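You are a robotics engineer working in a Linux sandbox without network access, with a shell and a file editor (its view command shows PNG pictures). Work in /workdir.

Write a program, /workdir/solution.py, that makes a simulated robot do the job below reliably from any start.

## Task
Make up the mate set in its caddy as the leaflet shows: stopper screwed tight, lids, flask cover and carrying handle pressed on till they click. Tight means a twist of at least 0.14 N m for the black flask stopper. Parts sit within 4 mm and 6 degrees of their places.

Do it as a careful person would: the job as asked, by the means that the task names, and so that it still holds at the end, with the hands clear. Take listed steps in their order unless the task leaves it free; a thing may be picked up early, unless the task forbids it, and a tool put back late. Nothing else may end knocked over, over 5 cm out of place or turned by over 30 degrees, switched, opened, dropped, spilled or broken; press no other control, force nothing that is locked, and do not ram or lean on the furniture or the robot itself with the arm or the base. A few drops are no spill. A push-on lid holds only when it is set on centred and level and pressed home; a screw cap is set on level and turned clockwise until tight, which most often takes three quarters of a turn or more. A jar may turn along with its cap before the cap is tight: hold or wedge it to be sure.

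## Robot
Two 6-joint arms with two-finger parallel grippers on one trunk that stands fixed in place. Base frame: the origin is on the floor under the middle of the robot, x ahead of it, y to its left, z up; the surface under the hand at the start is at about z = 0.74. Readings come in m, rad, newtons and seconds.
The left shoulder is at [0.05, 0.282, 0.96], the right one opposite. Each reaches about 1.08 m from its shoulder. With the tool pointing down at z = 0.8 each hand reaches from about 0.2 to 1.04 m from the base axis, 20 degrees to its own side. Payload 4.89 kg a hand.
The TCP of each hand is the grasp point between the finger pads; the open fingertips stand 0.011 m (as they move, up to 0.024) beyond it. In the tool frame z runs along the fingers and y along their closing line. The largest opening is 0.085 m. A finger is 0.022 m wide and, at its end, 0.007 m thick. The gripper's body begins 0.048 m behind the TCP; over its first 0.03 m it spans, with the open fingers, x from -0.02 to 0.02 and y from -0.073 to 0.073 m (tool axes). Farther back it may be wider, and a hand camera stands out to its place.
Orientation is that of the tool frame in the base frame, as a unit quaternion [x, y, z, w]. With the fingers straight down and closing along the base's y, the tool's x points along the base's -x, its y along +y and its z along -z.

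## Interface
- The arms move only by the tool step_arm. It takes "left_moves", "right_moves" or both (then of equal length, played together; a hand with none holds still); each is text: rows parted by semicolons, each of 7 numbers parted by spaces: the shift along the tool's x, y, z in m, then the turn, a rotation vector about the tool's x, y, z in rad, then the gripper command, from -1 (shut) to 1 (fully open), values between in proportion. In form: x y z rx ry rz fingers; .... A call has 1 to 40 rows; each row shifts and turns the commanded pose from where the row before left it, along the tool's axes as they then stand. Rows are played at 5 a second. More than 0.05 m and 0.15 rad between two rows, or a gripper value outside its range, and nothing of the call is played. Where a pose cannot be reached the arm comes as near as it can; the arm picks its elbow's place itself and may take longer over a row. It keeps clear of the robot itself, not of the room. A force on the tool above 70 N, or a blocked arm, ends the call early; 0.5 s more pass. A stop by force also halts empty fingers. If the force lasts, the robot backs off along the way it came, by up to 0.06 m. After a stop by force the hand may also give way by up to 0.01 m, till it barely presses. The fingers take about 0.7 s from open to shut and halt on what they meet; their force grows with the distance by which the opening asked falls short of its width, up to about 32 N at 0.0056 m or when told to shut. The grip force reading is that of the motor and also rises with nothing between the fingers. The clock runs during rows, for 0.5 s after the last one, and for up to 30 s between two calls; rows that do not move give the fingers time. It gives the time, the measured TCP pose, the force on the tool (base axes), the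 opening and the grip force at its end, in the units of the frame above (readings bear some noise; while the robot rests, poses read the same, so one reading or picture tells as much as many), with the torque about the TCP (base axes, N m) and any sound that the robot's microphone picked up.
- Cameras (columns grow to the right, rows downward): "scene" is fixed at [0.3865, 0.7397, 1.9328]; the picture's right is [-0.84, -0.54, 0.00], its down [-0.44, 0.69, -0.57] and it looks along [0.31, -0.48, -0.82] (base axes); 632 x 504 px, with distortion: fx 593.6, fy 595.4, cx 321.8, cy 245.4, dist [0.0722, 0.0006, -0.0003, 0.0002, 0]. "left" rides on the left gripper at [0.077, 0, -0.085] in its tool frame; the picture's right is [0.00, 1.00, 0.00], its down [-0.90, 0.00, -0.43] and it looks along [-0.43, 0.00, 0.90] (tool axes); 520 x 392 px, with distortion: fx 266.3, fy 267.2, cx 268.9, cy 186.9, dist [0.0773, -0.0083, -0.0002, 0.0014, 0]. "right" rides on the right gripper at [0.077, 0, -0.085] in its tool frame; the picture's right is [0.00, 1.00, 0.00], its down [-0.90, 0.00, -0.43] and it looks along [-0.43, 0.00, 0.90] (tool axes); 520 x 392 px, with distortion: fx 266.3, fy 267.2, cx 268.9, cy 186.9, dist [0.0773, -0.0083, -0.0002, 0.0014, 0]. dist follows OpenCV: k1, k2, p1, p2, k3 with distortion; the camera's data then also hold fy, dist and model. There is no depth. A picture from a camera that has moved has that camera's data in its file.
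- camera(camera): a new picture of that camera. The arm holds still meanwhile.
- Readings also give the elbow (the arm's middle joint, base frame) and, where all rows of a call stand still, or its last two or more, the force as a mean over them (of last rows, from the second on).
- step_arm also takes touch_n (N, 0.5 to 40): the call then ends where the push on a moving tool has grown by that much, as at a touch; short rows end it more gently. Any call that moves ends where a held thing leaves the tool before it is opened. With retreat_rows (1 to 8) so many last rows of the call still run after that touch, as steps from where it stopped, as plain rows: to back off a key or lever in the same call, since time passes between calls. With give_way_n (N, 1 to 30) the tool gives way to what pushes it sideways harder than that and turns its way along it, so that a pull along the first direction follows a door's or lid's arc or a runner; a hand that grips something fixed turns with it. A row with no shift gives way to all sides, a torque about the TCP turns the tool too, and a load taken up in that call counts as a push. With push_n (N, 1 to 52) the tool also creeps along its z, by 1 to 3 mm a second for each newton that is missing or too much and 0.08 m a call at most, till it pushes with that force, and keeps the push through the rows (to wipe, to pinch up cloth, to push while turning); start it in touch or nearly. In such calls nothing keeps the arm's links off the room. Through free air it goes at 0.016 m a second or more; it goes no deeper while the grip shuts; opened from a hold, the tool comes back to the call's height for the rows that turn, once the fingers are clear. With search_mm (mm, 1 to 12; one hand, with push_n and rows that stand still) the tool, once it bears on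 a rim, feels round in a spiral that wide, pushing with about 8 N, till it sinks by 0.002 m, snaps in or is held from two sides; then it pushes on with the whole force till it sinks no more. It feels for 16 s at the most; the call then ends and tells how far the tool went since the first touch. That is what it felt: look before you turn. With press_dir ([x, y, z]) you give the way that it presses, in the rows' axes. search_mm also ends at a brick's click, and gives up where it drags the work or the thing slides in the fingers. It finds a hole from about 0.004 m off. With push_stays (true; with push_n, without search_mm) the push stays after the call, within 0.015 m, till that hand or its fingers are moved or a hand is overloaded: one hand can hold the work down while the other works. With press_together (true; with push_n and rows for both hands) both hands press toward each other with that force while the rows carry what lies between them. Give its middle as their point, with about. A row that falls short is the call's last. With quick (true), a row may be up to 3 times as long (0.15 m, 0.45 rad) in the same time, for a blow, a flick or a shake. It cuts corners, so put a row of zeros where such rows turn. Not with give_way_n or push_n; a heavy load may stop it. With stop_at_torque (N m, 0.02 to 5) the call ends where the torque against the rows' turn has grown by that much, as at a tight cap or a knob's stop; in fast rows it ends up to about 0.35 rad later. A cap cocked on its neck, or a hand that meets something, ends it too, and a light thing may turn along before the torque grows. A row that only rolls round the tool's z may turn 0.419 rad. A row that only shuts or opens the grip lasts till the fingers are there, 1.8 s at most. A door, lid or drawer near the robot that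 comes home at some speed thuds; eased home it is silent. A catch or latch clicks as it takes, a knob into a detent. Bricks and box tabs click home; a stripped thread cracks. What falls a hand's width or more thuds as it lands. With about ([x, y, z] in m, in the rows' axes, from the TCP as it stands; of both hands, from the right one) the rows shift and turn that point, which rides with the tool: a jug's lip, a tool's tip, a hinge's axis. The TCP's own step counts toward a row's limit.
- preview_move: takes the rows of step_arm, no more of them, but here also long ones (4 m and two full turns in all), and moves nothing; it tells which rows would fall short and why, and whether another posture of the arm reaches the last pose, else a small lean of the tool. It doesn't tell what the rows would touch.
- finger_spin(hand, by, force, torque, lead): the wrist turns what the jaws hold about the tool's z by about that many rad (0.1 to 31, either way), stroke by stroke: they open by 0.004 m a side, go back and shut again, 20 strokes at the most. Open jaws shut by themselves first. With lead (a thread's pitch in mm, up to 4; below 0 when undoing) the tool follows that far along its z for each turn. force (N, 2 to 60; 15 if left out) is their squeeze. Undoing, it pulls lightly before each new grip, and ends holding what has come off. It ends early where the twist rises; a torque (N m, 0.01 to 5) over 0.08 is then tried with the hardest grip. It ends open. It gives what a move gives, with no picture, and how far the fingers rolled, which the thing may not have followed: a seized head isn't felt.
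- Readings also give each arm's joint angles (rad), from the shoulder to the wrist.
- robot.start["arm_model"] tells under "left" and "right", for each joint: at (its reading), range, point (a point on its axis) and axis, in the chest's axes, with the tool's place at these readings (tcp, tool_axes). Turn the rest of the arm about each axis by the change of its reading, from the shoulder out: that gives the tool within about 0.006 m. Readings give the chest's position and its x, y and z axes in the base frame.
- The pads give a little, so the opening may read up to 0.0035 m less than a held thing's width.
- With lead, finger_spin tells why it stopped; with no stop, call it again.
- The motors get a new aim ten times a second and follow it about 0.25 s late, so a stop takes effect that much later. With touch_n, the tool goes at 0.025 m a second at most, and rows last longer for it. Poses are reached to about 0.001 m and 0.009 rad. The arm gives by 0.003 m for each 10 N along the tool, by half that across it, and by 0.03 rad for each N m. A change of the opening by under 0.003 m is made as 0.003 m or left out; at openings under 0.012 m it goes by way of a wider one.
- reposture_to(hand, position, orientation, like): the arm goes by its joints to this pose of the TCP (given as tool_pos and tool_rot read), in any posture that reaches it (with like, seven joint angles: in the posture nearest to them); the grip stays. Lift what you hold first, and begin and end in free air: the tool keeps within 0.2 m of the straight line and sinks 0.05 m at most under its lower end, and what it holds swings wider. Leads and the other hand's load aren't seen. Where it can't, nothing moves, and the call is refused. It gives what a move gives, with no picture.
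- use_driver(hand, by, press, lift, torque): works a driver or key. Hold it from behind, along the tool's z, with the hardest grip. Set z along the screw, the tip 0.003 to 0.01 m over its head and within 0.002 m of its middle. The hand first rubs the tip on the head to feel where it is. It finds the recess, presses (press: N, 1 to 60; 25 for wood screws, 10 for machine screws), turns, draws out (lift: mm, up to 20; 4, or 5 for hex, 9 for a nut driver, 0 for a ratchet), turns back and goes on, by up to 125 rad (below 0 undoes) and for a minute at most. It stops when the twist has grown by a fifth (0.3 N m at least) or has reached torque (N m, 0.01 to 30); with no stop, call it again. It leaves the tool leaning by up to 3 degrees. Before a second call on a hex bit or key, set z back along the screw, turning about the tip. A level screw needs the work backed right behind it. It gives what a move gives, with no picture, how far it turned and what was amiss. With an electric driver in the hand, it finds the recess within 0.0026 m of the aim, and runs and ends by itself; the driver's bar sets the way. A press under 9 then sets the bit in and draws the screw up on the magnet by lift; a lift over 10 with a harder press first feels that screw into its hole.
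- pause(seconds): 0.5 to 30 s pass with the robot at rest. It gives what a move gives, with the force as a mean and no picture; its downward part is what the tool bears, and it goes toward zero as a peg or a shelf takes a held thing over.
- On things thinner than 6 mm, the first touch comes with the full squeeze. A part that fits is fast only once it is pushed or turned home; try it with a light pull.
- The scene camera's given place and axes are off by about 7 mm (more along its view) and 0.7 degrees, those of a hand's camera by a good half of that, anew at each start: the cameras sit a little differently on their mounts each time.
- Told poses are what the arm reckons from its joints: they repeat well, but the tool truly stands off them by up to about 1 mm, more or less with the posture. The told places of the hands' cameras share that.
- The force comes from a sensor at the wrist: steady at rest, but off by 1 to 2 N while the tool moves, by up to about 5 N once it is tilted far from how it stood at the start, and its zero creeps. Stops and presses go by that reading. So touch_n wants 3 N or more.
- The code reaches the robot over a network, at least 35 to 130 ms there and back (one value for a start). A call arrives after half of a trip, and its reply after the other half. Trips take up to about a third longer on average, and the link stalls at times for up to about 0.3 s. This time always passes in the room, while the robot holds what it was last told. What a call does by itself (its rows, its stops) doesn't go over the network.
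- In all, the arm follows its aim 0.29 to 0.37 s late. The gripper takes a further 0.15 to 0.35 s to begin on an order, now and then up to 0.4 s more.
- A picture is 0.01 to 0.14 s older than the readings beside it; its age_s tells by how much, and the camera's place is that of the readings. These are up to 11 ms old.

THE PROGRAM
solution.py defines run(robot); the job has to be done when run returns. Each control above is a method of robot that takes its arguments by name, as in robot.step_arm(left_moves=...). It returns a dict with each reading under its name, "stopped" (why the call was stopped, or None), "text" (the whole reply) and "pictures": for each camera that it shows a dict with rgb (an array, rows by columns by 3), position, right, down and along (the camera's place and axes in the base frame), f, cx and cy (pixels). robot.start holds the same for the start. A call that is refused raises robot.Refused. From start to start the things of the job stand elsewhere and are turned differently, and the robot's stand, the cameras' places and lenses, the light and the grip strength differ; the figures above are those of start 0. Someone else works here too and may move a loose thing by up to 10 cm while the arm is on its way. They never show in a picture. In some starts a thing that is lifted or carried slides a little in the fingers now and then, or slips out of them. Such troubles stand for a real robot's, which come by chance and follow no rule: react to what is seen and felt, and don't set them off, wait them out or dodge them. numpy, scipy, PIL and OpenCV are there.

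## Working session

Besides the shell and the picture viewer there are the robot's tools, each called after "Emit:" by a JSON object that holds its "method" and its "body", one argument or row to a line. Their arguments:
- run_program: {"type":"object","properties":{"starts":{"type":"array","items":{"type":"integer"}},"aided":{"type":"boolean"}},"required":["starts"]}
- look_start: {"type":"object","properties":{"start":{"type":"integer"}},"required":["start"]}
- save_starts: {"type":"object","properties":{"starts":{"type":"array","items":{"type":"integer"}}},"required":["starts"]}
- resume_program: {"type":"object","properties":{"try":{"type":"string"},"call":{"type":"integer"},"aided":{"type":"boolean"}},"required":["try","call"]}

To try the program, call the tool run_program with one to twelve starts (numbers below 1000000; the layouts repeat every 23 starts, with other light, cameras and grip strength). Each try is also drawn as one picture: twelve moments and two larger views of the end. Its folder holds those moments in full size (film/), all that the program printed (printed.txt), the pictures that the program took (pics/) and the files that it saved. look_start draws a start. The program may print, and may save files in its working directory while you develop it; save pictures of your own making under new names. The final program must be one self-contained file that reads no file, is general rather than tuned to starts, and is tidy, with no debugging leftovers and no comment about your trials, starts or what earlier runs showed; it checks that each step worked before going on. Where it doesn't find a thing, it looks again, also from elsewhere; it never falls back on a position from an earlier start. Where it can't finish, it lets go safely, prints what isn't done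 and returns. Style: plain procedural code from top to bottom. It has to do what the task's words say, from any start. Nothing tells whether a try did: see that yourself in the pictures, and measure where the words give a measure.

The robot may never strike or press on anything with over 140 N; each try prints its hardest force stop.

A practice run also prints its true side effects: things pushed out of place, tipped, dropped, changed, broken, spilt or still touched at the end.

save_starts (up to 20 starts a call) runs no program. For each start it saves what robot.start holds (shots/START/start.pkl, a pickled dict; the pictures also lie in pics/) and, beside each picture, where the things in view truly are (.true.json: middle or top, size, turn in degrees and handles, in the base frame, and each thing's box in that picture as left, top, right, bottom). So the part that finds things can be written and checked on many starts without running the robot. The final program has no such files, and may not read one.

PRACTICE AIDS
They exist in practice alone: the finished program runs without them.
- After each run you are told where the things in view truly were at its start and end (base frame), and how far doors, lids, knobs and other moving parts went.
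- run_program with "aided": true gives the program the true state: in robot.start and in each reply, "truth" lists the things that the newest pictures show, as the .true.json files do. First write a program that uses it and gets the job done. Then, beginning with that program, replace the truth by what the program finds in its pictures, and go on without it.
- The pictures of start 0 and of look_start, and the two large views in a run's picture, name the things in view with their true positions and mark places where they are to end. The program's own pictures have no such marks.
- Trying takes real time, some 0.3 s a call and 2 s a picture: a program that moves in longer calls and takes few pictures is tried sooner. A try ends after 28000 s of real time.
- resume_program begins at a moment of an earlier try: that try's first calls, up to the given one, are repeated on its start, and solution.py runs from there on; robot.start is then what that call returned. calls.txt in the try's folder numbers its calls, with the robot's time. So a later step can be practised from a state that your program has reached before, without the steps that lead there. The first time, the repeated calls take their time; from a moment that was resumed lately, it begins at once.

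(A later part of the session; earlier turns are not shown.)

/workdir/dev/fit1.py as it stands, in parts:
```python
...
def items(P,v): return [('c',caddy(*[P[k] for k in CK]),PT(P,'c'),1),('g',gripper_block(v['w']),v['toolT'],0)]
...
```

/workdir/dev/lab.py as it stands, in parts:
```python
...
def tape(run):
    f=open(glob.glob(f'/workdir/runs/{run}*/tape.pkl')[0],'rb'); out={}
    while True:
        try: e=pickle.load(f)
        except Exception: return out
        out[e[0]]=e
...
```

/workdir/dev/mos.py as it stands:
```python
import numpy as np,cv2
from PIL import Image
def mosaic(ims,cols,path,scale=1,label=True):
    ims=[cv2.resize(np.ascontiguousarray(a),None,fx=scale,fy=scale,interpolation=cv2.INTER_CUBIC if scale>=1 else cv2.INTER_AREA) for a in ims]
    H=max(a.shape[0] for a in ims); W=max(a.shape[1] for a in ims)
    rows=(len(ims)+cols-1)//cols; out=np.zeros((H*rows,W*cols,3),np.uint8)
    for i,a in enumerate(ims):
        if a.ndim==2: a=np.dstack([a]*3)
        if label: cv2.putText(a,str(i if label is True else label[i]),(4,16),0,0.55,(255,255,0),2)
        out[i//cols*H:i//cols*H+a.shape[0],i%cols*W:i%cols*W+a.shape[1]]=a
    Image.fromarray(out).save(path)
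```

```bash
cd /workdir; for s in 13 16 18; do echo "=== $s"; grep -E "^mount|^====|^plan|^touch|TRUTH|^aim|free |near caddy|far caddy" runs/011_start$s/log.txt | sed -n '1,2p;/green tin call/,/pourer 1 call/p' | cut -c1-150; done
```

```text
=== 13
mount left [ 0.9  1.7 -0.4 -2.1  4.6  5.6]
mount right [ 4.7 -2.9  2.5  2.8  5.2  7.2]
==== green tin call 111 t 221
plan green tin right pitch 10 lean 10/10 roll 141/-58 open 79/79 room 12.0/3.3 to [690.7  87.  747.9]
  near caddy [1.2 0.3 0.1] [ 0. -0.  0.] n243 e68 w67 c83
aim [ 0.1  0.3 72.7  2.4  6.1 -0.4]
touch (0, 0) 1.3 [ 0.9 -0.4  1.3 -3.  -5.7 -0.2]
  near caddy [-0.3 -0.3  0.6] [-0.  0. -0.] n382 e78 w73 c80
  free green tin [0.3 0.1 1.3] [-1.1  0.4  0.8] n129 e86 w82 c50
  TRUTH green yerba tin [-33.   -0.5  46. ] T 0 ftz [0.748, 0.824] est-true [0.2 0.2 0.8]
==== red tin call 133 t 265
plan red tin right pitch 10 lean 10/10 roll -137/121 open 79/79 room 12.0/3.3 to [691.2 155.  748.6]
  near caddy [0.3 0.4 0.2] [0.  0.  0.1] n298 e74 w68 c76
aim [ 0.3  0.4 72.  -2.3  2.3 -1.3]
touch (0, 0) 1.1 [-0.6 -0.2  1.1 -2.2  2.4 -1.7]
  near caddy [-0.3  0.   0.5] [ 0.1  0.  -0. ] n351 e77 w73 c69
  free red tin [0.1 1.6 1.7] [ 1.6  0.1 -0.6] n127 e85 w79 c50
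  TRUTH red sugar tin [35.   0.5 46. ] T 0 ftz [0.748, 0.824] est-true [ 0.2 -0.1  1.1]
==== mate call 154 t 305
plan mate left pitch 0 lean 0/0 roll -7/-84 open 80/80 room 12.1/12.1 to [690.6 223.5 748.7]
  near caddy [-0.9 -0.1  0.1] [-0.  0. -0.] n295 e69 w64 c79
aim [ 0.8 -0.  71.5 -2.  -1.2 -3.9]
touch (0, 0) 0.7 [ 0.   0.3  0.7 -1.4  1.1  4.6]
  near caddy [ 0.2 -0.1 -0.1] [-0. -0. -0.] n419 e75 w69 c78
  free mate [0.1 0.4 1. ] [1.3 0.1 0.2] n137 e84 w80 c70
  TRUTH small wooden mate [102.    0.5  48. ] T 0 ftz [0.748, 0.828] est-true [-0.8 -0.5 -0. ]
==== flask call 175 t 344
plan flask left pitch 0 lean 0/0 roll 4/7 open 79/79 room 12.1/12.1 to [691.3  19.2 748. ]
  near caddy [-0.5 -0.  -0.1] [0. 0. 0.] n342 e68 w64 c85
aim [-0.5  0.1 72.3 -2.3  1.5  1.8]
touch (0, 0) 0.3 [ 0.8 -0.1  0.3 -2.4  0.9 -5.6]
  near caddy [ 0.3 -0.2 -0.1] [-0. -0.  0.] n340 e68 w66 c81
  free flask [-0.2  0.2  0.4] [ 0.2  0.9 -0.3] n170 e73 w68 c71
  TRUTH slim blue flask [-102.    -1.5   79. ] T 0 ftz [0.748, 0.89] est-true [-1.2 -0.   0. ]
==== pourer 1 call 195 t 379
=== 16
mount left [ 2.1  3.1  9.3 -6.8 -8.4 -3.8]
mount right [  1.2   2.6   1.2  -1.9  13.6 -11.5]
==== green tin call 105 t 210
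plan green tin right pitch 0 lean 0/0 roll -6/-74 open 79/79 room 12.1/5.0 to [688.8 -94.6 748.1]
  near caddy [1.7 1.8 0.2] [-0.  -0.  -0.2] n220 e74 w70 c77
aim [ 0.2 -0.9 71.7 -2.9 -5.6  5.9]
touch (0, 0) 0.9 [ 0.9  0.3  0.9  2.1 -0.5 -3.9]
  near caddy [-0.  -0.   0.8] [ 0.  0. -0.] n379 e81 w75 c85
  free green tin [ 0.  -0.1  1.2] [-1.1  0.2  0.3] n140 e83 w81 c40
  TRUTH green yerba tin [-33.    0.5  46. ] T 0 ftz [0.748, 0.824] est-true [ 1.3 -0.8  0.8]
==== red tin call 126 t 250
plan red tin right pitch 40 lean 21/40 roll -165/-51 open 79/79 room 12.0/7.9 to [690.3 -24.8 748.8]
  near caddy [ 0.2 -0.3  0.6] [-0.1  0.   0. ] n413 e77 w75 c72
aim [-2.1 -0.6 71.9 -0.6 23.1 -1.4]
touch (0, 0) 1.0 [ 1.5  0.9  1.1  0.8 -6.  -3. ]
  near caddy [-0.3  0.3  0.7] [ 0.1  0.  -0. ] n388 e81 w78 c71
  free red tin [ 0.1 -4.8 -5.6] [-6.   0.7  0.1] n106 e67 w59 c50
  TRUTH red sugar tin [36.   0.5 46. ] T 0 ftz [0.748, 0.824] est-true [ 1.8 -1.9  0.7]
==== mate call 146 t 284
plan mate right pitch 0 lean 1/0 roll 5/-64 open 80/80 room 12.1/12.1 to [690.1  43.3 748.8]
  near caddy [ 0.2 -0.2  0.2] [ 0.1 -0.  -0.1] n231 e77 w73 c79
aim [ 1.2 -0.1 71.7 -2.2 -8.3 -0.5]
touch (0, 0) 1.2 [-0.2 -0.5  1.2 -1.2  1.8 -2.4]
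  near caddy [-0.5  0.1  0.4] [0.1 0.  0. ] n168 e77 w69 c83
  free mate [ 0.8 -1.   1.6] [-0.9  0.1  0.1] n131 e84 w80 c46
  TRUTH small wooden mate [102.   -0.5  48. ] T 0 ftz [0.748, 0.828] est-true [ 0.7 -0.4  1.2]
==== flask call 166 t 317
plan flask left pitch 0 lean 0/0 roll 3/4 open 79/79 room 12.1/12.1 to [ 689.9 -160.9  748.3]
  near caddy [-2.2 -2.1  0. ] [-0.   0.   0.2] n264 e79 w77 c76
aim [-0.6  0.4 71.7  2.2  5.6 -1.9]
touch (0, 0) 0.8 [ 1.2  0.3  0.8 -0.6 -2.9 -3.7]
  near caddy [ 0.   0.5 -0. ] [0. 0. 0.] n281 e81 w77 c65
  free flask [ 0.8 -0.4  0.5] [0.5 0.6 0. ] n174 e78 w72 c69
  TRUTH slim blue flask [-104.    -1.5   79. ] T 0 ftz [0.748, 0.89] est-true [-1.3 -0.6  0.1]
==== pourer 1 call 187 t 357
=== 18
mount left [-3.9 -1.2 -0.2  2.5  3.   9.3]
mount right [-1.8  1.5 -8.2  0.2  0.3  3.1]
==== green tin call 106 t 220
plan green tin right pitch 0 lean 1/0 roll -6/-67 open 79/79 room 12.1/5.0 to [692.1 -14.9 748.2]
  near caddy [-2.3 -0.6  0.4] [-0.  -0.  -0.1] n240 e71 w67 c84
aim [ 0.6 -0.8 71.9  3.5 -5.9 -0.1]
touch (0, 0) 1.3 [-0.2 -0.7  1.3 -7.  -2.7  0. ]
  near caddy [-0.2 -0.2  1. ] [0.  0.  0.1] n404 e81 w76 c80
  free green tin [ 0.5 -0.9  1.3] [-1.  -0.   0.1] n139 e83 w79 c42
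  TRUTH green yerba tin [-34.    0.5  46. ] T 0 ftz [0.748, 0.824] est-true [-1.4  0.2  1. ]
==== red tin call 127 t 261
plan red tin right pitch 30 lean 17/30 roll -15/-69 open 79/79 room 1.1/9.3 to [690.1  52.2 749.1]
  near caddy [0.1 0.7 0.3] [ 0.1 -0.  -0.2] n197 e79 w73 c85
aim [ 0.6 -0.8 72.2 -1.5 -7.1  3. ]
touch (0, 0) -4.0 [-0.  0. -4.  0.  0.  0.]
  near caddy [-0.1 -0.  -0.1] [ 0. -0. -0.] n197 e26 w25 c61
  free red tin [  0.9 -10.4   4.9] [-7.9 -2.9  0.1] n113 e33 w23 c39
  TRUTH red tin lid [-307.6   15.9   29. ] T 0 ftz [0.751, 0.788] est-true [ 15.3 363.9  17.3]
==== mate call 147 t 302
plan mate left pitch 0 lean 0/0 roll 2/-76 open 80/80 room 12.1/12.1 to [691.  121.  748.4]
  near caddy [-1.5 -0.9  0. ] [-0.   0.  -0.4] n294 e21 w18 c44
aim [-0.7  0.3 72.1 -0.7 -6.2 -5.4]
touch (0, 0) 38.6 [-0.2 -0.4 38.6 -7.4  0.8  3.1]
  near caddy [-1.6  1.1 -0.1] [ 0.  -0.  -0.6] n400 e26 w22 c33
  free mate [-1.8 -0.4  6.8] [-6.6 -1.2  0.2] n107 e32 w27 c50
  TRUTH small wooden mate [102.1  -3.3  74. ] T 32 ftz [0.761, 0.867] est-true [  4.   21.9 -25.6]
==== flask call 168 t 339
plan flask left pitch 0 lean 0/0 roll 4/-1 open 79/79 room 12.1/12.1 to [688.9 -83.  748.2]
  near caddy [-3.   1.3  0.1] [-0.   0.   0.9] n276 e46 w28 c73
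aim [-1.1 -0.  76.5  4.6  9.2 -0.5]
touch (0, 0) 75.8 [ 1.9  0.2 75.8 -1.6 -9.4 -1.7]
touch (0, 1) 75.9 [ 0.3  0.4 75.9 -3.1 -3.6 -5.6]
touch (0, -1) 75.5 [-0.8  0.2 75.5  7.8  9.6  0.8]
touch (1.3, 0) 75.7 [ 0.  -0.7 75.7  0.   7.6 10.9]
touch (-1.3, 0) 75.8 [-1.3 -0.  75.8 -3.2 -3.6 -3.6]
touch (1.5, 1.5) 75.6 [ 1.9  1.2 75.6 -1.2 -3.1 -3.6]
touch (-1.5, -1.5) 75.4 [-0.9  0.1 75.4  8.9 -2.5  0.8]
touch (1.5, -1.5) 75.4 [ 0.3 -1.5 75.4 -2.4  9.   0.7]
touch (-1.5, 1.5) 75.5 [-0.9  0.8 75.5 -2.7 -5.5  2.7]
  near caddy [ 0.5 -0.4 -0. ] [-0.  -0.   0.2] n367 e52 w26 c77
  free flask [-1.4 -1.5 -5.1] [-0.3  2.4  0.1] n159 e25 w12 c29
  TRUTH slim blue flask [-222.4  -90.6   39. ] T 90 ftz [0.739, 0.819] est-true [-91.7 141.6  40. ]
==== pourer 1 call 205 t 388
```

```bash
cd /workdir/dev; cat lab.py pic.py refine.py; cat x7.py | head -60; grep -nE "^====| pic " ../runs/011_start16/log.txt | sed -n '/pourer 1/,$p' | awk '{printf "%s ", ($1 ~ /====/) ? "\n"$2$3 : $1}' | sed 's/[0-9]*:#//g'
```

```text
# dev helpers: load the sources and saved surveys
import pickle,sys,time,glob,json
sys.path.insert(0,'/workdir/dev'); sys.path.insert(0,'/workdir')
for f in sorted(glob.glob('/workdir/dev/p[0-9]_*.py')): exec(compile(open(f).read(),f,'exec'))
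exec(open('/workdir/dev/devtail.py').read())
from mos import mosaic
import os
def truth(i):
    d={}
    for c in ['scene','left','right']:
        for t in json.load(open(f'/workdir/shots/{i%23}/pics/000_{c}.true.json'))['things']: d[(t['name'],tuple(t['centre']))]=t
    return list(d.values())
SHORT={'mate caddy':'caddy','caddy divider':'divider','slim blue flask':'flask','small wooden mate':'mate','steel mate straw':'straw','straw brush':'brush','green yerba tin':'green tin','red sugar tin':'red tin','white pourer':'pourer','black flask stopper':'stopper','steel flask cover':'cover','green tin lid':'green lid','red tin lid':'red lid'}
SURV=[23,24,25,27,29,30,33,34,35,43,44,45]
def load(n):
    D=pickle.load(open(f'/workdir/runs/008_start{n}/views.pkl','rb')); world.clear()
    for hand,side in zip(HANDS,(1,-1)):
        arms[hand]=dict(side=side,base=np.array([0.06,0.42*side,0.96]),grip=1.0,offset=np.zeros(3),held=None,hold=None,camera=CAMERA,width=0.085,at=facing([0.5,0.5*side,1.1],0),white=np.full(3,160.),told=np.eye(4))
    world['table']=pose([0,0,0.74]); V=[]
    for p in D['views'][1:]:
        arms[p['hand']]['width']=p['w']; V.append(make_view(p['hand'],p))
    return V
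def overlay(v,things=None,scale=2,crop=None,pads=True):
    im=cv2.resize(np.clip(v['image'],0,255).astype(np.uint8),None,fx=scale,fy=scale,interpolation=cv2.INTER_CUBIC)
    al={**world,**v['loads'],**(things or {})}; S=[]
    for name,T in (things or al).items():
        if 'kind' in MODELS[name]: S.append(edge_marks(v,MODELS[name],T,al)[1])
    if pads: S.append(edge_marks(v,pads_model(v['width']),v['tool'],None)[1])
    S=np.vstack(S)
    for u in S: cv2.circle(im,tuple(np.round(((u+0.5)*scale-0.5)*16).astype(int)),11,(0,255,255),-1,cv2.LINE_AA,4)
    if crop=='auto' and len(S):
        a=np.maximum(S.min(0)-12,0)*scale; b=(S.max(0)+12)*scale; im=im[int(a[1]):int(b[1]),int(a[0]):int(b[0])]
    elif crop and crop!='auto': im=im[int(crop[1]*scale):int(crop[3]*scale),int(crop[0]*scale):int(crop[2]*scale)]
    return im
def show(ims,cols=2,path='a',label=True): mosaic(ims,cols,f'/workdir/v/{path}.png',label=label)
np.set_printoptions(precision=1,suppress=True,linewidth=170)

def dec(p): return dict(p,rgb=cv2.imdecode(p['rgb'],1))
def tape(run):
    f=open(glob.glob(f'/workdir/runs/{run}*/tape.pkl')[0],'rb'); out={}
    while True:
        try: e=pickle.load(f)
        except Exception: return out
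        out[e[0]]=e
def restore(S):
    world.clear(); world.update(S['world']); packed.clear(); packed.update(S['packed'] if isinstance(S['packed'],dict) else {}); arms.clear(); arms.update(copy.deepcopy(S['arms']))
def view_at(tp,k,after=False):
    """the view of call k, with the state just before it (or that at the next picture)"""
    _,_,kw,r,S=tp[k]; restore(S); h=kw['camera']; v=make_view(h,dec(r['pictures'][h])); arms[h]['view']=v; arms[h]['at']=v['tool']
    return v
# pic.py run call[:x0,y0,x1,y1][r] ... : overlay with the state at the NEXT picture (i.e. after fits); 'r' = raw
exec(open('/workdir/dev/lab.py').read())
tp=tape(sys.argv[1]); ims=[]; labs=[]; sc=float(os.environ.get('S',1.5))
for a in sys.argv[2:]:
    raw=a.endswith('r'); a=a.rstrip('r'); k,*c=a.split(':'); k=int(k); c=[int(x) for x in c[0].split(',')] if c else None
    v=view_at(tp,k); h=v['hand']
    if not raw:
        if arms[h]['held']: confirm_load(h,v)
        if 'caddy' in world and in_sight(v,apply(world['caddy'],MODELS['caddy']['edges'][:,:3]),{}).sum()>50: confirm('caddy',[v])
    if raw:
        im=cv2.resize(np.clip(v['image']*float(os.environ.get('G',1)),0,255).astype(np.uint8),None,fx=sc,fy=sc,interpolation=cv2.INTER_CUBIC)
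        if c: im=im[int(c[1]*sc):int(c[3]*sc),int(c[0]*sc):int(c[2]*sc)]
    else: im=overlay(v,scale=sc,crop=c)
    ims.append(im); labs.append(k)
show(ims,int(os.environ.get('C',2)),label=labs)
# dev: refines shape numbers over many data sets; poses and mounts are marginalised
exec(open('/workdir/dev/lab.py').read())
SH={}; TH={}
def shape(names,**kw):
    def deco(f):
        keys=[names[0][:6]+'.'+k for k in kw]; TH.update({k:v+0.0137 for k,v in zip(keys,kw.values())})
        for n in names: SH[n]=(f,keys)
    return deco
def marks(v,m,T,things,others):
    cam=camera_of(v); eye=apply(inverse(T),cam[:3,3]); P,w,real=outline(m,eye)
    if things is not None: real&=in_sight(v,apply(T,P),things)
    M=inverse(cam)@T; L=apply(M,P); S=pixels(v,L); a=pixels(v,apply(M,P+w*1e-4))-S; l=np.linalg.norm(a,axis=1); real&=l*L[:,2]/266>0.25e-4
    N=a[:,::-1]*[1,-1]/np.maximum(l,1e-12)[:,None]; D=[]
    for m2 in others:
        P2=outline(m2,eye)[0]; D.append(dot(pixels(v,apply(M,P2))-S,N)[real]/1e-3 if len(P2)==len(P) else np.zeros(real.sum()))
    return apply(T,P[real]),S[real],N[real],np.array(D).T.reshape(real.sum(),len(others))
def run(sets,rounds=(3,2,2,2),fixed=(),near=9):
    keys=list(TH)
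    for span in rounds:
        def build(n,*pre):
            f,ks=SH[n]; base=[TH[k] for k in ks]
            return f(*pre,*base),[f(*pre,*[b+1e-3*(i==j) for j,b in enumerate(base)]) for i in range(len(ks))]
        B={n:build(n) for n in SH if n!='pads'}
        for n in B: MODELS[n]={**MODELS[n],**B[n][0]}
        HH=np.eye(len(keys))*0.02; gg=np.zeros(len(keys)); keep=[]; PB={}
        for k in fixed: HH[keys.index(k),keys.index(k)]+=1e9
        for S in sets:
            world.clear(); world.update(S['world']); names=list(S['play'])+list(HANDS); n=len(names)*6; K=n+len(keys)
            for h in HANDS: arms[h]['camera']=S['cam'][h]
            H=np.zeros((K,K)); g=np.zeros(K); F={k:pose(apply(world[k],MODELS[k]['centre'])) for k in S['play']}
            for v in S['views']:
                cam=camera_of(v); w4=round(v['width'],4)
                if 'pads' in SH and w4 not in PB: PB[w4]=build('pads',w4)
                for k in list(S['play'])+['pads']:
                    if k=='pads': m,o=PB[w4] if 'pads' in SH else (pads_model(w4),[]); P,s,N,D=marks(v,m,v['tool'],None,o)
                    else:
                        if np.linalg.norm(F[k][:3,3]-cam[:3,3])>0.56: continue
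                        P,s,N,D=marks(v,MODELS[k],world[k],world,B[k][1] if k in B else [])
                    if not len(P): continue
                    d,c=nearest_edges(v,s,N,span); L=apply(inverse(cam),P); pull=np.c_[N,-dot(N,L[:,:2])/L[:,2]]*266/L[:,2:]
                    J=np.zeros((len(P),K)); i=names.index(v['hand'])*6; J[:,i:i+6]=-np.c_[pull,np.cross(L,pull)]
                    if k!='pads': own=pull@cam[:3,:3].T; i=names.index(k)*6; J[:,i:i+6]=np.c_[own,np.cross(P-F[k][:3,3],own)]
                    if k in SH: J[:,[n+keys.index(q) for q in SH[k][1]]]=D
                    w=c/(1+(d/(span*0.55))**2)**2*S.get('weight',1); H+=J.T@(J*w[:,None]); g+=J.T@(w*d)
            st=np.concatenate([S['play'][k] for k in S['play']]+[MOUNT_PLAY]*2)**-2.; H[np.arange(n),np.arange(n)]+=st
            A=np.linalg.solve(H[:n,:n],np.c_[H[:n,n:],g[:n]]); HH+=H[n:,n:]-H[n:,:n]@A[:,:-1]; gg+=g[n:]-H[n:,:n]@A[:,-1]; keep.append((S,A,F,names))
        x=np.linalg.solve(HH,gg)*1.3
        for k,a in zip(keys,x): TH[k]+=a
        for S,A,F,names in keep:
            y=(A[:,-1]*1.3-A[:,:-1]@x).reshape(-1,6)
            for k,a in zip(names,y):
                if k in HANDS: S['cam'][k]=S['cam'][k]@nudge(a)
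                else: S['world'][k]=F[k]@nudge(a)@inverse(F[k])@S['world'][k]
    sd=np.sqrt(np.diag(np.linalg.inv(HH))); last=None
    for k,s,a in zip(keys,sd,x):
        p,q=k.split('.'); print(('\n'+p+': ' if p!=last else '')+'%s=%.2f%s%s'%(q,TH[k],'(%.1f)'%s if s>0.2 else '','[%+.1f]'%a if abs(a)>0.12 else ''),end=' '); last=p
    print()
def use(S):
    world.clear(); world.update(S['world'])
    for h in HANDS: arms[h]['camera']=S['cam'][h]
def dataset(n,V,W,cams):
    S=dict(views=V,world={k:T for k,T in W.items() if k!='leaflet'},cam=cams,play={}); world.clear(); world.update(W)
    for k,T in list(S['world'].items()):
        if 'kind' not in MODELS[k]: continue
        c=apply(T,MODELS[k]['centre']); tr=[x for x in truth(n) if SHORT[x['name']]==k.rstrip(' 123')]
        x=min(tr,key=lambda x:np.linalg.norm(x['centre']-c)) if tr else None
        if x and (np.linalg.norm(x['centre']-c)>0.0065 or abs(np.degrees(angle(T[:3,2],Z))-x['tilt'])>15): del S['world'][k]; continue
        if x is None or x['tilt']==0:
            z=0.74 if abs(T[2,3]-0.74)<0.005 else 0.751; S['world'][k]=flat(T[0,3],T[1,3],z,heading(T)); S['play'][k]=np.array([.01,.01,1e-5,1e-4,1e-4,.1]) if k not in('handle','straw','brush') else np.array([.01,.01,1e-5,.1,.1,.1])
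            if k=='stopper' and x['centre'][2]>0.766: S['play'][k]=FREE
        else: S['play'][k]=FREE
    return S
def surveys(which=SURV):
    out=[]
    for n in which:
        V=load(n); W,Mo=pickle.load(open(f'/tmp/w{n}.pkl','rb')); out.append(dataset(n,V,W,{h:CAMERA@nudge(Mo[h]) for h in HANDS}))
    return out
exec(open('/workdir/dev/x6.py').read().split("if __name__")[0])
def close_set():
    load(23); O=pickle.load(open('../runs/006_start16/views.pkl','rb'))[:-1]; V=[]
    for p in O: arms[p['hand']]['width']=0.085; V.append(make_view(p['hand'],p))
    arms['right']['camera']=CAMERA@nudge(np.array([.95,2.3,.96,-3.4,14.2,-10.4])*MM); arms['left']['camera']=CAMERA@nudge(np.array([-.3,1.06,4.39,-6.5,-4.1,-2.8])*MM)
    W={'table':world['table'],'caddy':flat(.8238,-.0555,.74,np.radians(-3.6))}
    for k,x,y in [('left board',820,255),('right board',830,-370),('divider 1',830,180),('divider 2',875,180),('divider 3',920,180),('green tin',892,-348),('flask',854,270),('mate',735,137),('green lid',729,-314),('red lid',740,-390),('pourer 1',852,-252),('pourer 2',825,-390),('stopper',761,321),('straw',930,275),('brush',930,335)]: W[k]=pose([x*MM,y*MM,.751])
    world.update(W); zp=np.array([.01,.01,.003,1e-4,1e-4,.1])
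    world.update(fit(V,{k:(T,STILL,zp) for k,T in W.items() if k!='table'},(6,4,3,2,2),HANDS))
    S=dict(views=V,world=dict(world),cam={h:arms[h]['camera'] for h in HANDS},play={k:zp for k in W if k!='table'})
    return S
if __name__=='__main__':
    S=close_set(); SH.pop('handle')
    run([S],(3,2,2,2,2,2))
    print([difference(CAMERA,S['cam'][h])*1000 for h in HANDS],{k[:7]:round(T[2,3]*1000,1) for k,T in S['world'].items()})
    use(S); show([overlay(S['views'][i],scale=2,crop=(100,60,420,330)) for i in (5,12,16,19)])

pourer1 191 194 197 199 202 208 
pourer2 211 214 217 219 222 228 
stoppercall 232 235 238 240 243 247 251 
redlid 255 258 261 263 266 272 
greenlid 275 278 281 283 286 292 
covercall 296 299 302 304 307 313 
strawcall 316 319 322 324 327 333 
brushcall 336 339 342 344 347 353 
handlecall 357 360 363 365 368 374 
```

```bash
cd /workdir/dev; export OMP_NUM_THREADS=1 OPENBLAS_NUM_THREADS=1; S=1.6 C=4 python pic.py 011_start16 194:150,150,390,392r 197:150,150,390,392r 199:150,150,390,392r 202:150,150,390,392r 235:150,150,390,392r 238:150,150,390,392r 243:150,150,390,392r 251:150,150,390,392r 299:150,150,390,392r 302:150,150,390,392r 307:150,150,390,392r 313:150,150,390,392r
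```

```text
(no output)
```

View /workdir/v/a.png

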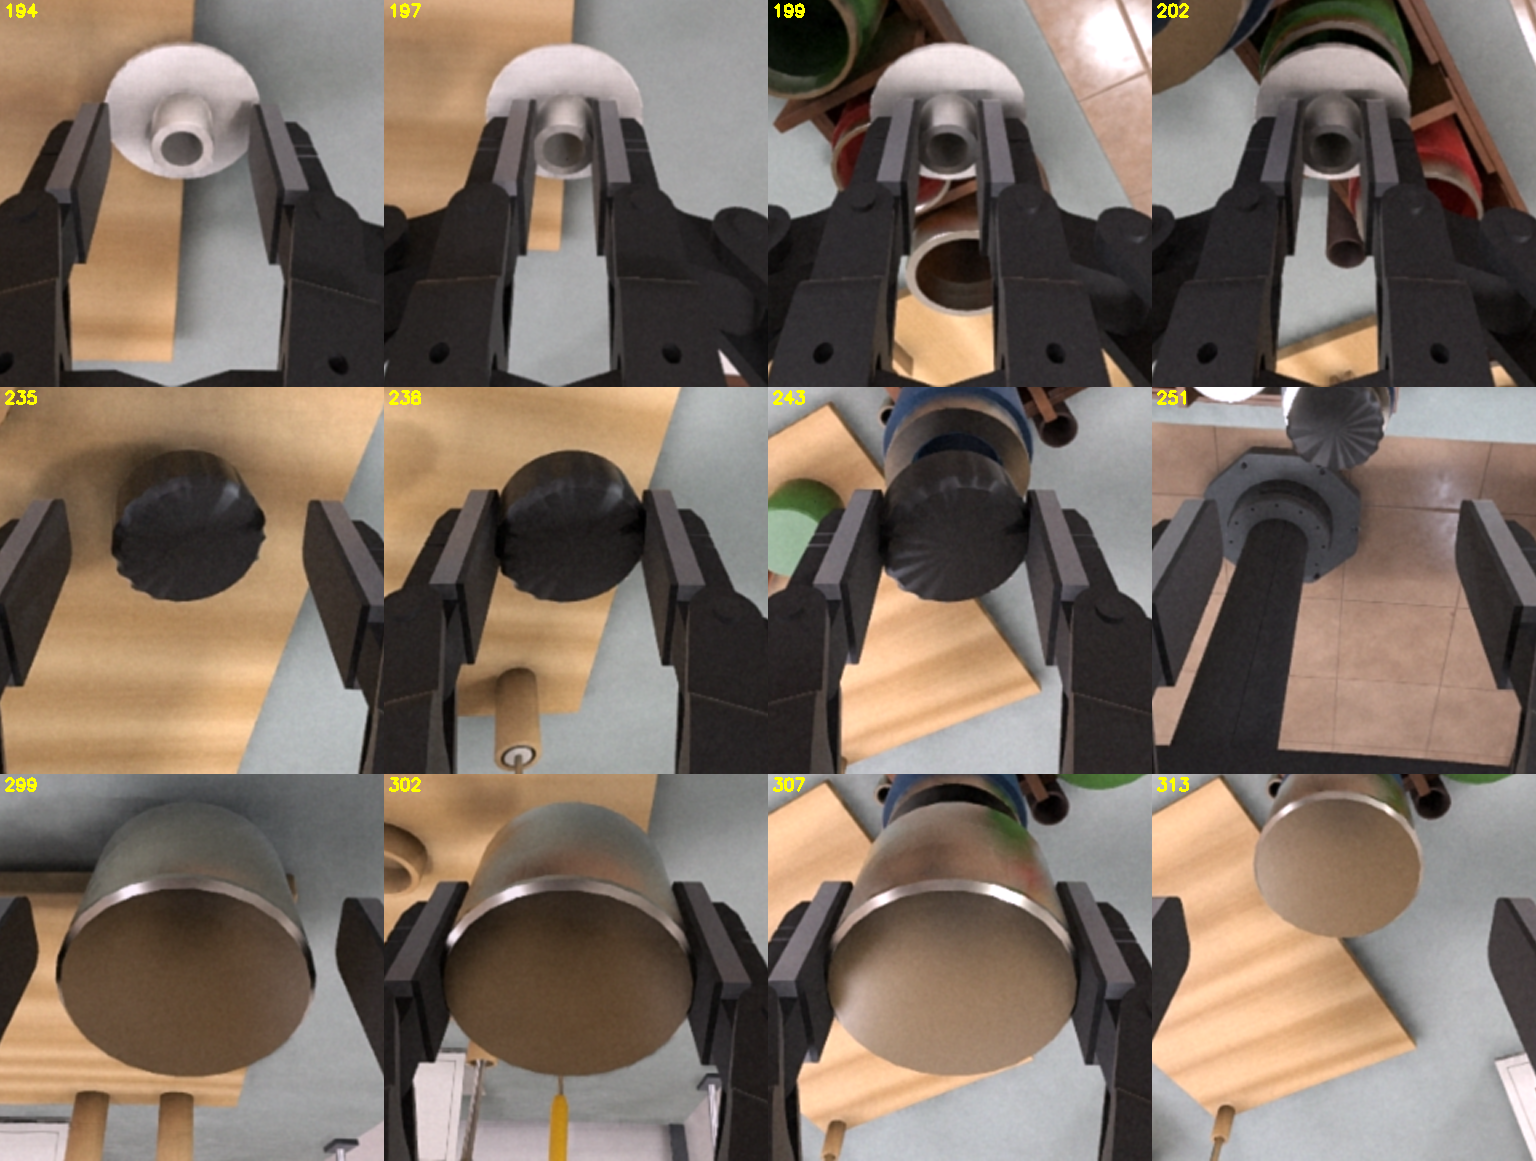

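```bash
cd /workdir; grep -n -B6 -A8 "left the tool" runs/011_start18/log.txt | cut -c1-220 | head -40; cd dev; python - <<'EOF'
exec(open('lab.py').read())
tp=tape('011_start18')
for k,e in tp.items():
    if e[3].get('stopped') and 'left the tool' in e[3]['stopped']: print(k, e[2], e[3]['text'][:1500]); print({q:v for q,v in e[3].items() if q not in('text','truth','pictures')}.keys())
tp=tape('011_start16')
for k in (371,): print([l for l in tp[k][3]['text'].split('\n') if not l.startswith(('left_','right_','truth'))], [q for q in tp[k][3]])
print(tp[0][3]['arm_model']['left'] if 'arm_model' in tp[0][3] else None)
EOF
```

```text
159-  near red tin [-0.5  1.   0.2] [-0.3  0.8  0.4] n158 e73 w68 c85
160-#132 t271 step r {'touch_n': 6} F [ 0.3 -0.3  0.8] M [3. 8. 3.] w79.2 
161-#133 pic right
162-  near red tin [-0.  -0.1  0.1] [ 0.1 -0.2 -0.2] n314 e74 w70 c89
163-width 55.7 55.2
164-grip off [-0.2 -0.3  0.5  5.4 -0.3  0.5]
165:#135 t275 step r {} F [0.3 0.3 0.1] M [-1.  7. -1.] w44.9 stop 3: the held thing left the tool
166-#136 pic right
167-  near red tin [ 1.  -0.  -0.6] [ 0.  -0.1 -0. ] n118 e11 w9 c22
168-#138 pic right
169-  near red tin [-1.4  0.   0.4] [-0.  -1.1  0. ] n69 e17 w11 c13
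170-  near caddy [0.1 0.7 0.3] [ 0.1 -0.  -0.2] n197 e79 w73 c85
171-#141 pic right
172-  near red tin [-2.6 -0.   1.3] [-0.  -1.9  0. ] n69 e34 w31 c17
173-aim [ 0.6 -0.8 72.2 -1.5 -7.1  3. ]
135 {'right_moves': '-0.005338 0.001159 -0.019240 0.000000 0.000000 0.000000 -1.000000; -0.005338 0.001159 -0.019240 0.000000 0.000000 0.000000 -1.000000; -0.005338 0.001159 -0.019240 0.000000 0.000000 0.000000 -1.000000'} t: 275.2
left_tool_pos: [0.5002, 0.4993, 1.0999]
left_tool_rot: [0.001, 1.0, 0.0, -0.002]
left_force: [-0.1, 0.3, -0.2]
left_moment: [-0.04, -0.01, 0.0]
left_gripper_width: 0.0851
left_gripper_force: 0.0
left_joint angles: [-0.482, -0.148, 0.0, 1.817, 1.665, 1.573, -0.483]
left_elbow: [0.008, 0.3848, 1.3802]
right_tool_pos: [1.022, -0.2741, 0.8758]
right_tool_rot: [-0.128, 0.982, 0.047, 0.129]
right_force: [0.3, 0.3, 0.1]
right_moment: [-0.01, 0.07, -0.01]
right_gripper_width: 0.0449
right_gripper_force: 0.1
right_joint angles: [-0.019, 1.325, 0.0, 0.194, 1.763, 1.442, -0.262]
right_elbow: [0.472, -0.421, 1.0639]
right joints allow a turn about the tool's z of: [3.316, -2.793]
chest position: [0.0, 0.0, 0.96]
chest axes: [[1.0, 0.0, 0.0], [0.0, 1.0, 0.0], [0.0, 0.0, 1.0]]
stopped in row 3 (right hand): the held thing left the tool; the commanded pose is now the measured one
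dict_keys(['stopped', 't', 'left_tool_pos', 'left_tool_rot', 'left_force', 'left_moment', 'left_gripper_width', 'left_gripper_force', 'left_joint angles', 'left_elbow', 'right_tool_pos', 'right_tool_rot', 'right_force', 'right_moment', 'right_gripper_width', 'right_gripper_force', 'right_joint angles', 'right_elbow', "right joints allow a turn about the tool's z of", 'chest position', 'chest axes', 'stopped in row 3 (right hand)'])
['t: 710.3', "right joints allow a turn about the tool's z of: [4.189, -1.745]", 'chest position: [-0.0005, -0.0002, 0.9601]', 'chest axes: [[1.0, 0.0, 0.0006], [0.0, 1.0, 0.0], [-0.0006, 0.0, 1.0]]', 'heard: snap'] ['stopped', 'text', 't', 'left_tool_pos', 'left_tool_rot', 'left_force', 'left_mean force', 'left_moment', 'left_gripper_width', 'left_gripper_force', 'left_joint angles', 'left_elbow', 'right_tool_pos', 'right_tool_rot', 'right_force', 'right_mean force', 'right_moment', 'right_gripper_width', 'right_gripper_force', 'right_joint angles', 'right_elbow', "right joints allow a turn about the tool's z of", 'chest position', 'chest axes', 'heard', 'truth', 'pictures']
{'at': [-0.90809, -0.31015, 0.0, 2.08305, 1.77273, 1.57115, -0.90827], 'range': [[-2.96706, 2.96706], [-1.65806, 1.95477], [0.0, 0.0], [0.03491, 2.86234], [-1.15192, 4.76475], [-2.96706, 2.96706], [-3.05433, 3.05433]], 'point': [[0.06, 0.42, 0.0], [0.1688, 0.3351, 0.0], [0.1688, 0.3351, 0.0], [-0.0143, 0.3134, 0.4047], [0.222, 0.6162, 0.326], [0.3221, 0.5381, 0.326], [0.3836, 0.6169, 0.226]], 'axis': [[0.0, 0.0, -1.0], [-0.7884, 0.6152, 0.0], [0.0, 0.0, 0.0], [-0.7884, 0.6152, 0.0], [0.7884, -0.6152, 0.0], [0.6152, 0.7884, -0.0003], [0.0005, 0.0, 1.0]], 'slides': [False, False, False, False, False, False, False], 'tcp': [0.3835, 0.6169, 0.0839], 'tool_axes': [[-1.0, 0.0001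, 0.0005], [0.0001, 1.0, 0.0], [-0.0005, 0.0, -1.0]]}
```

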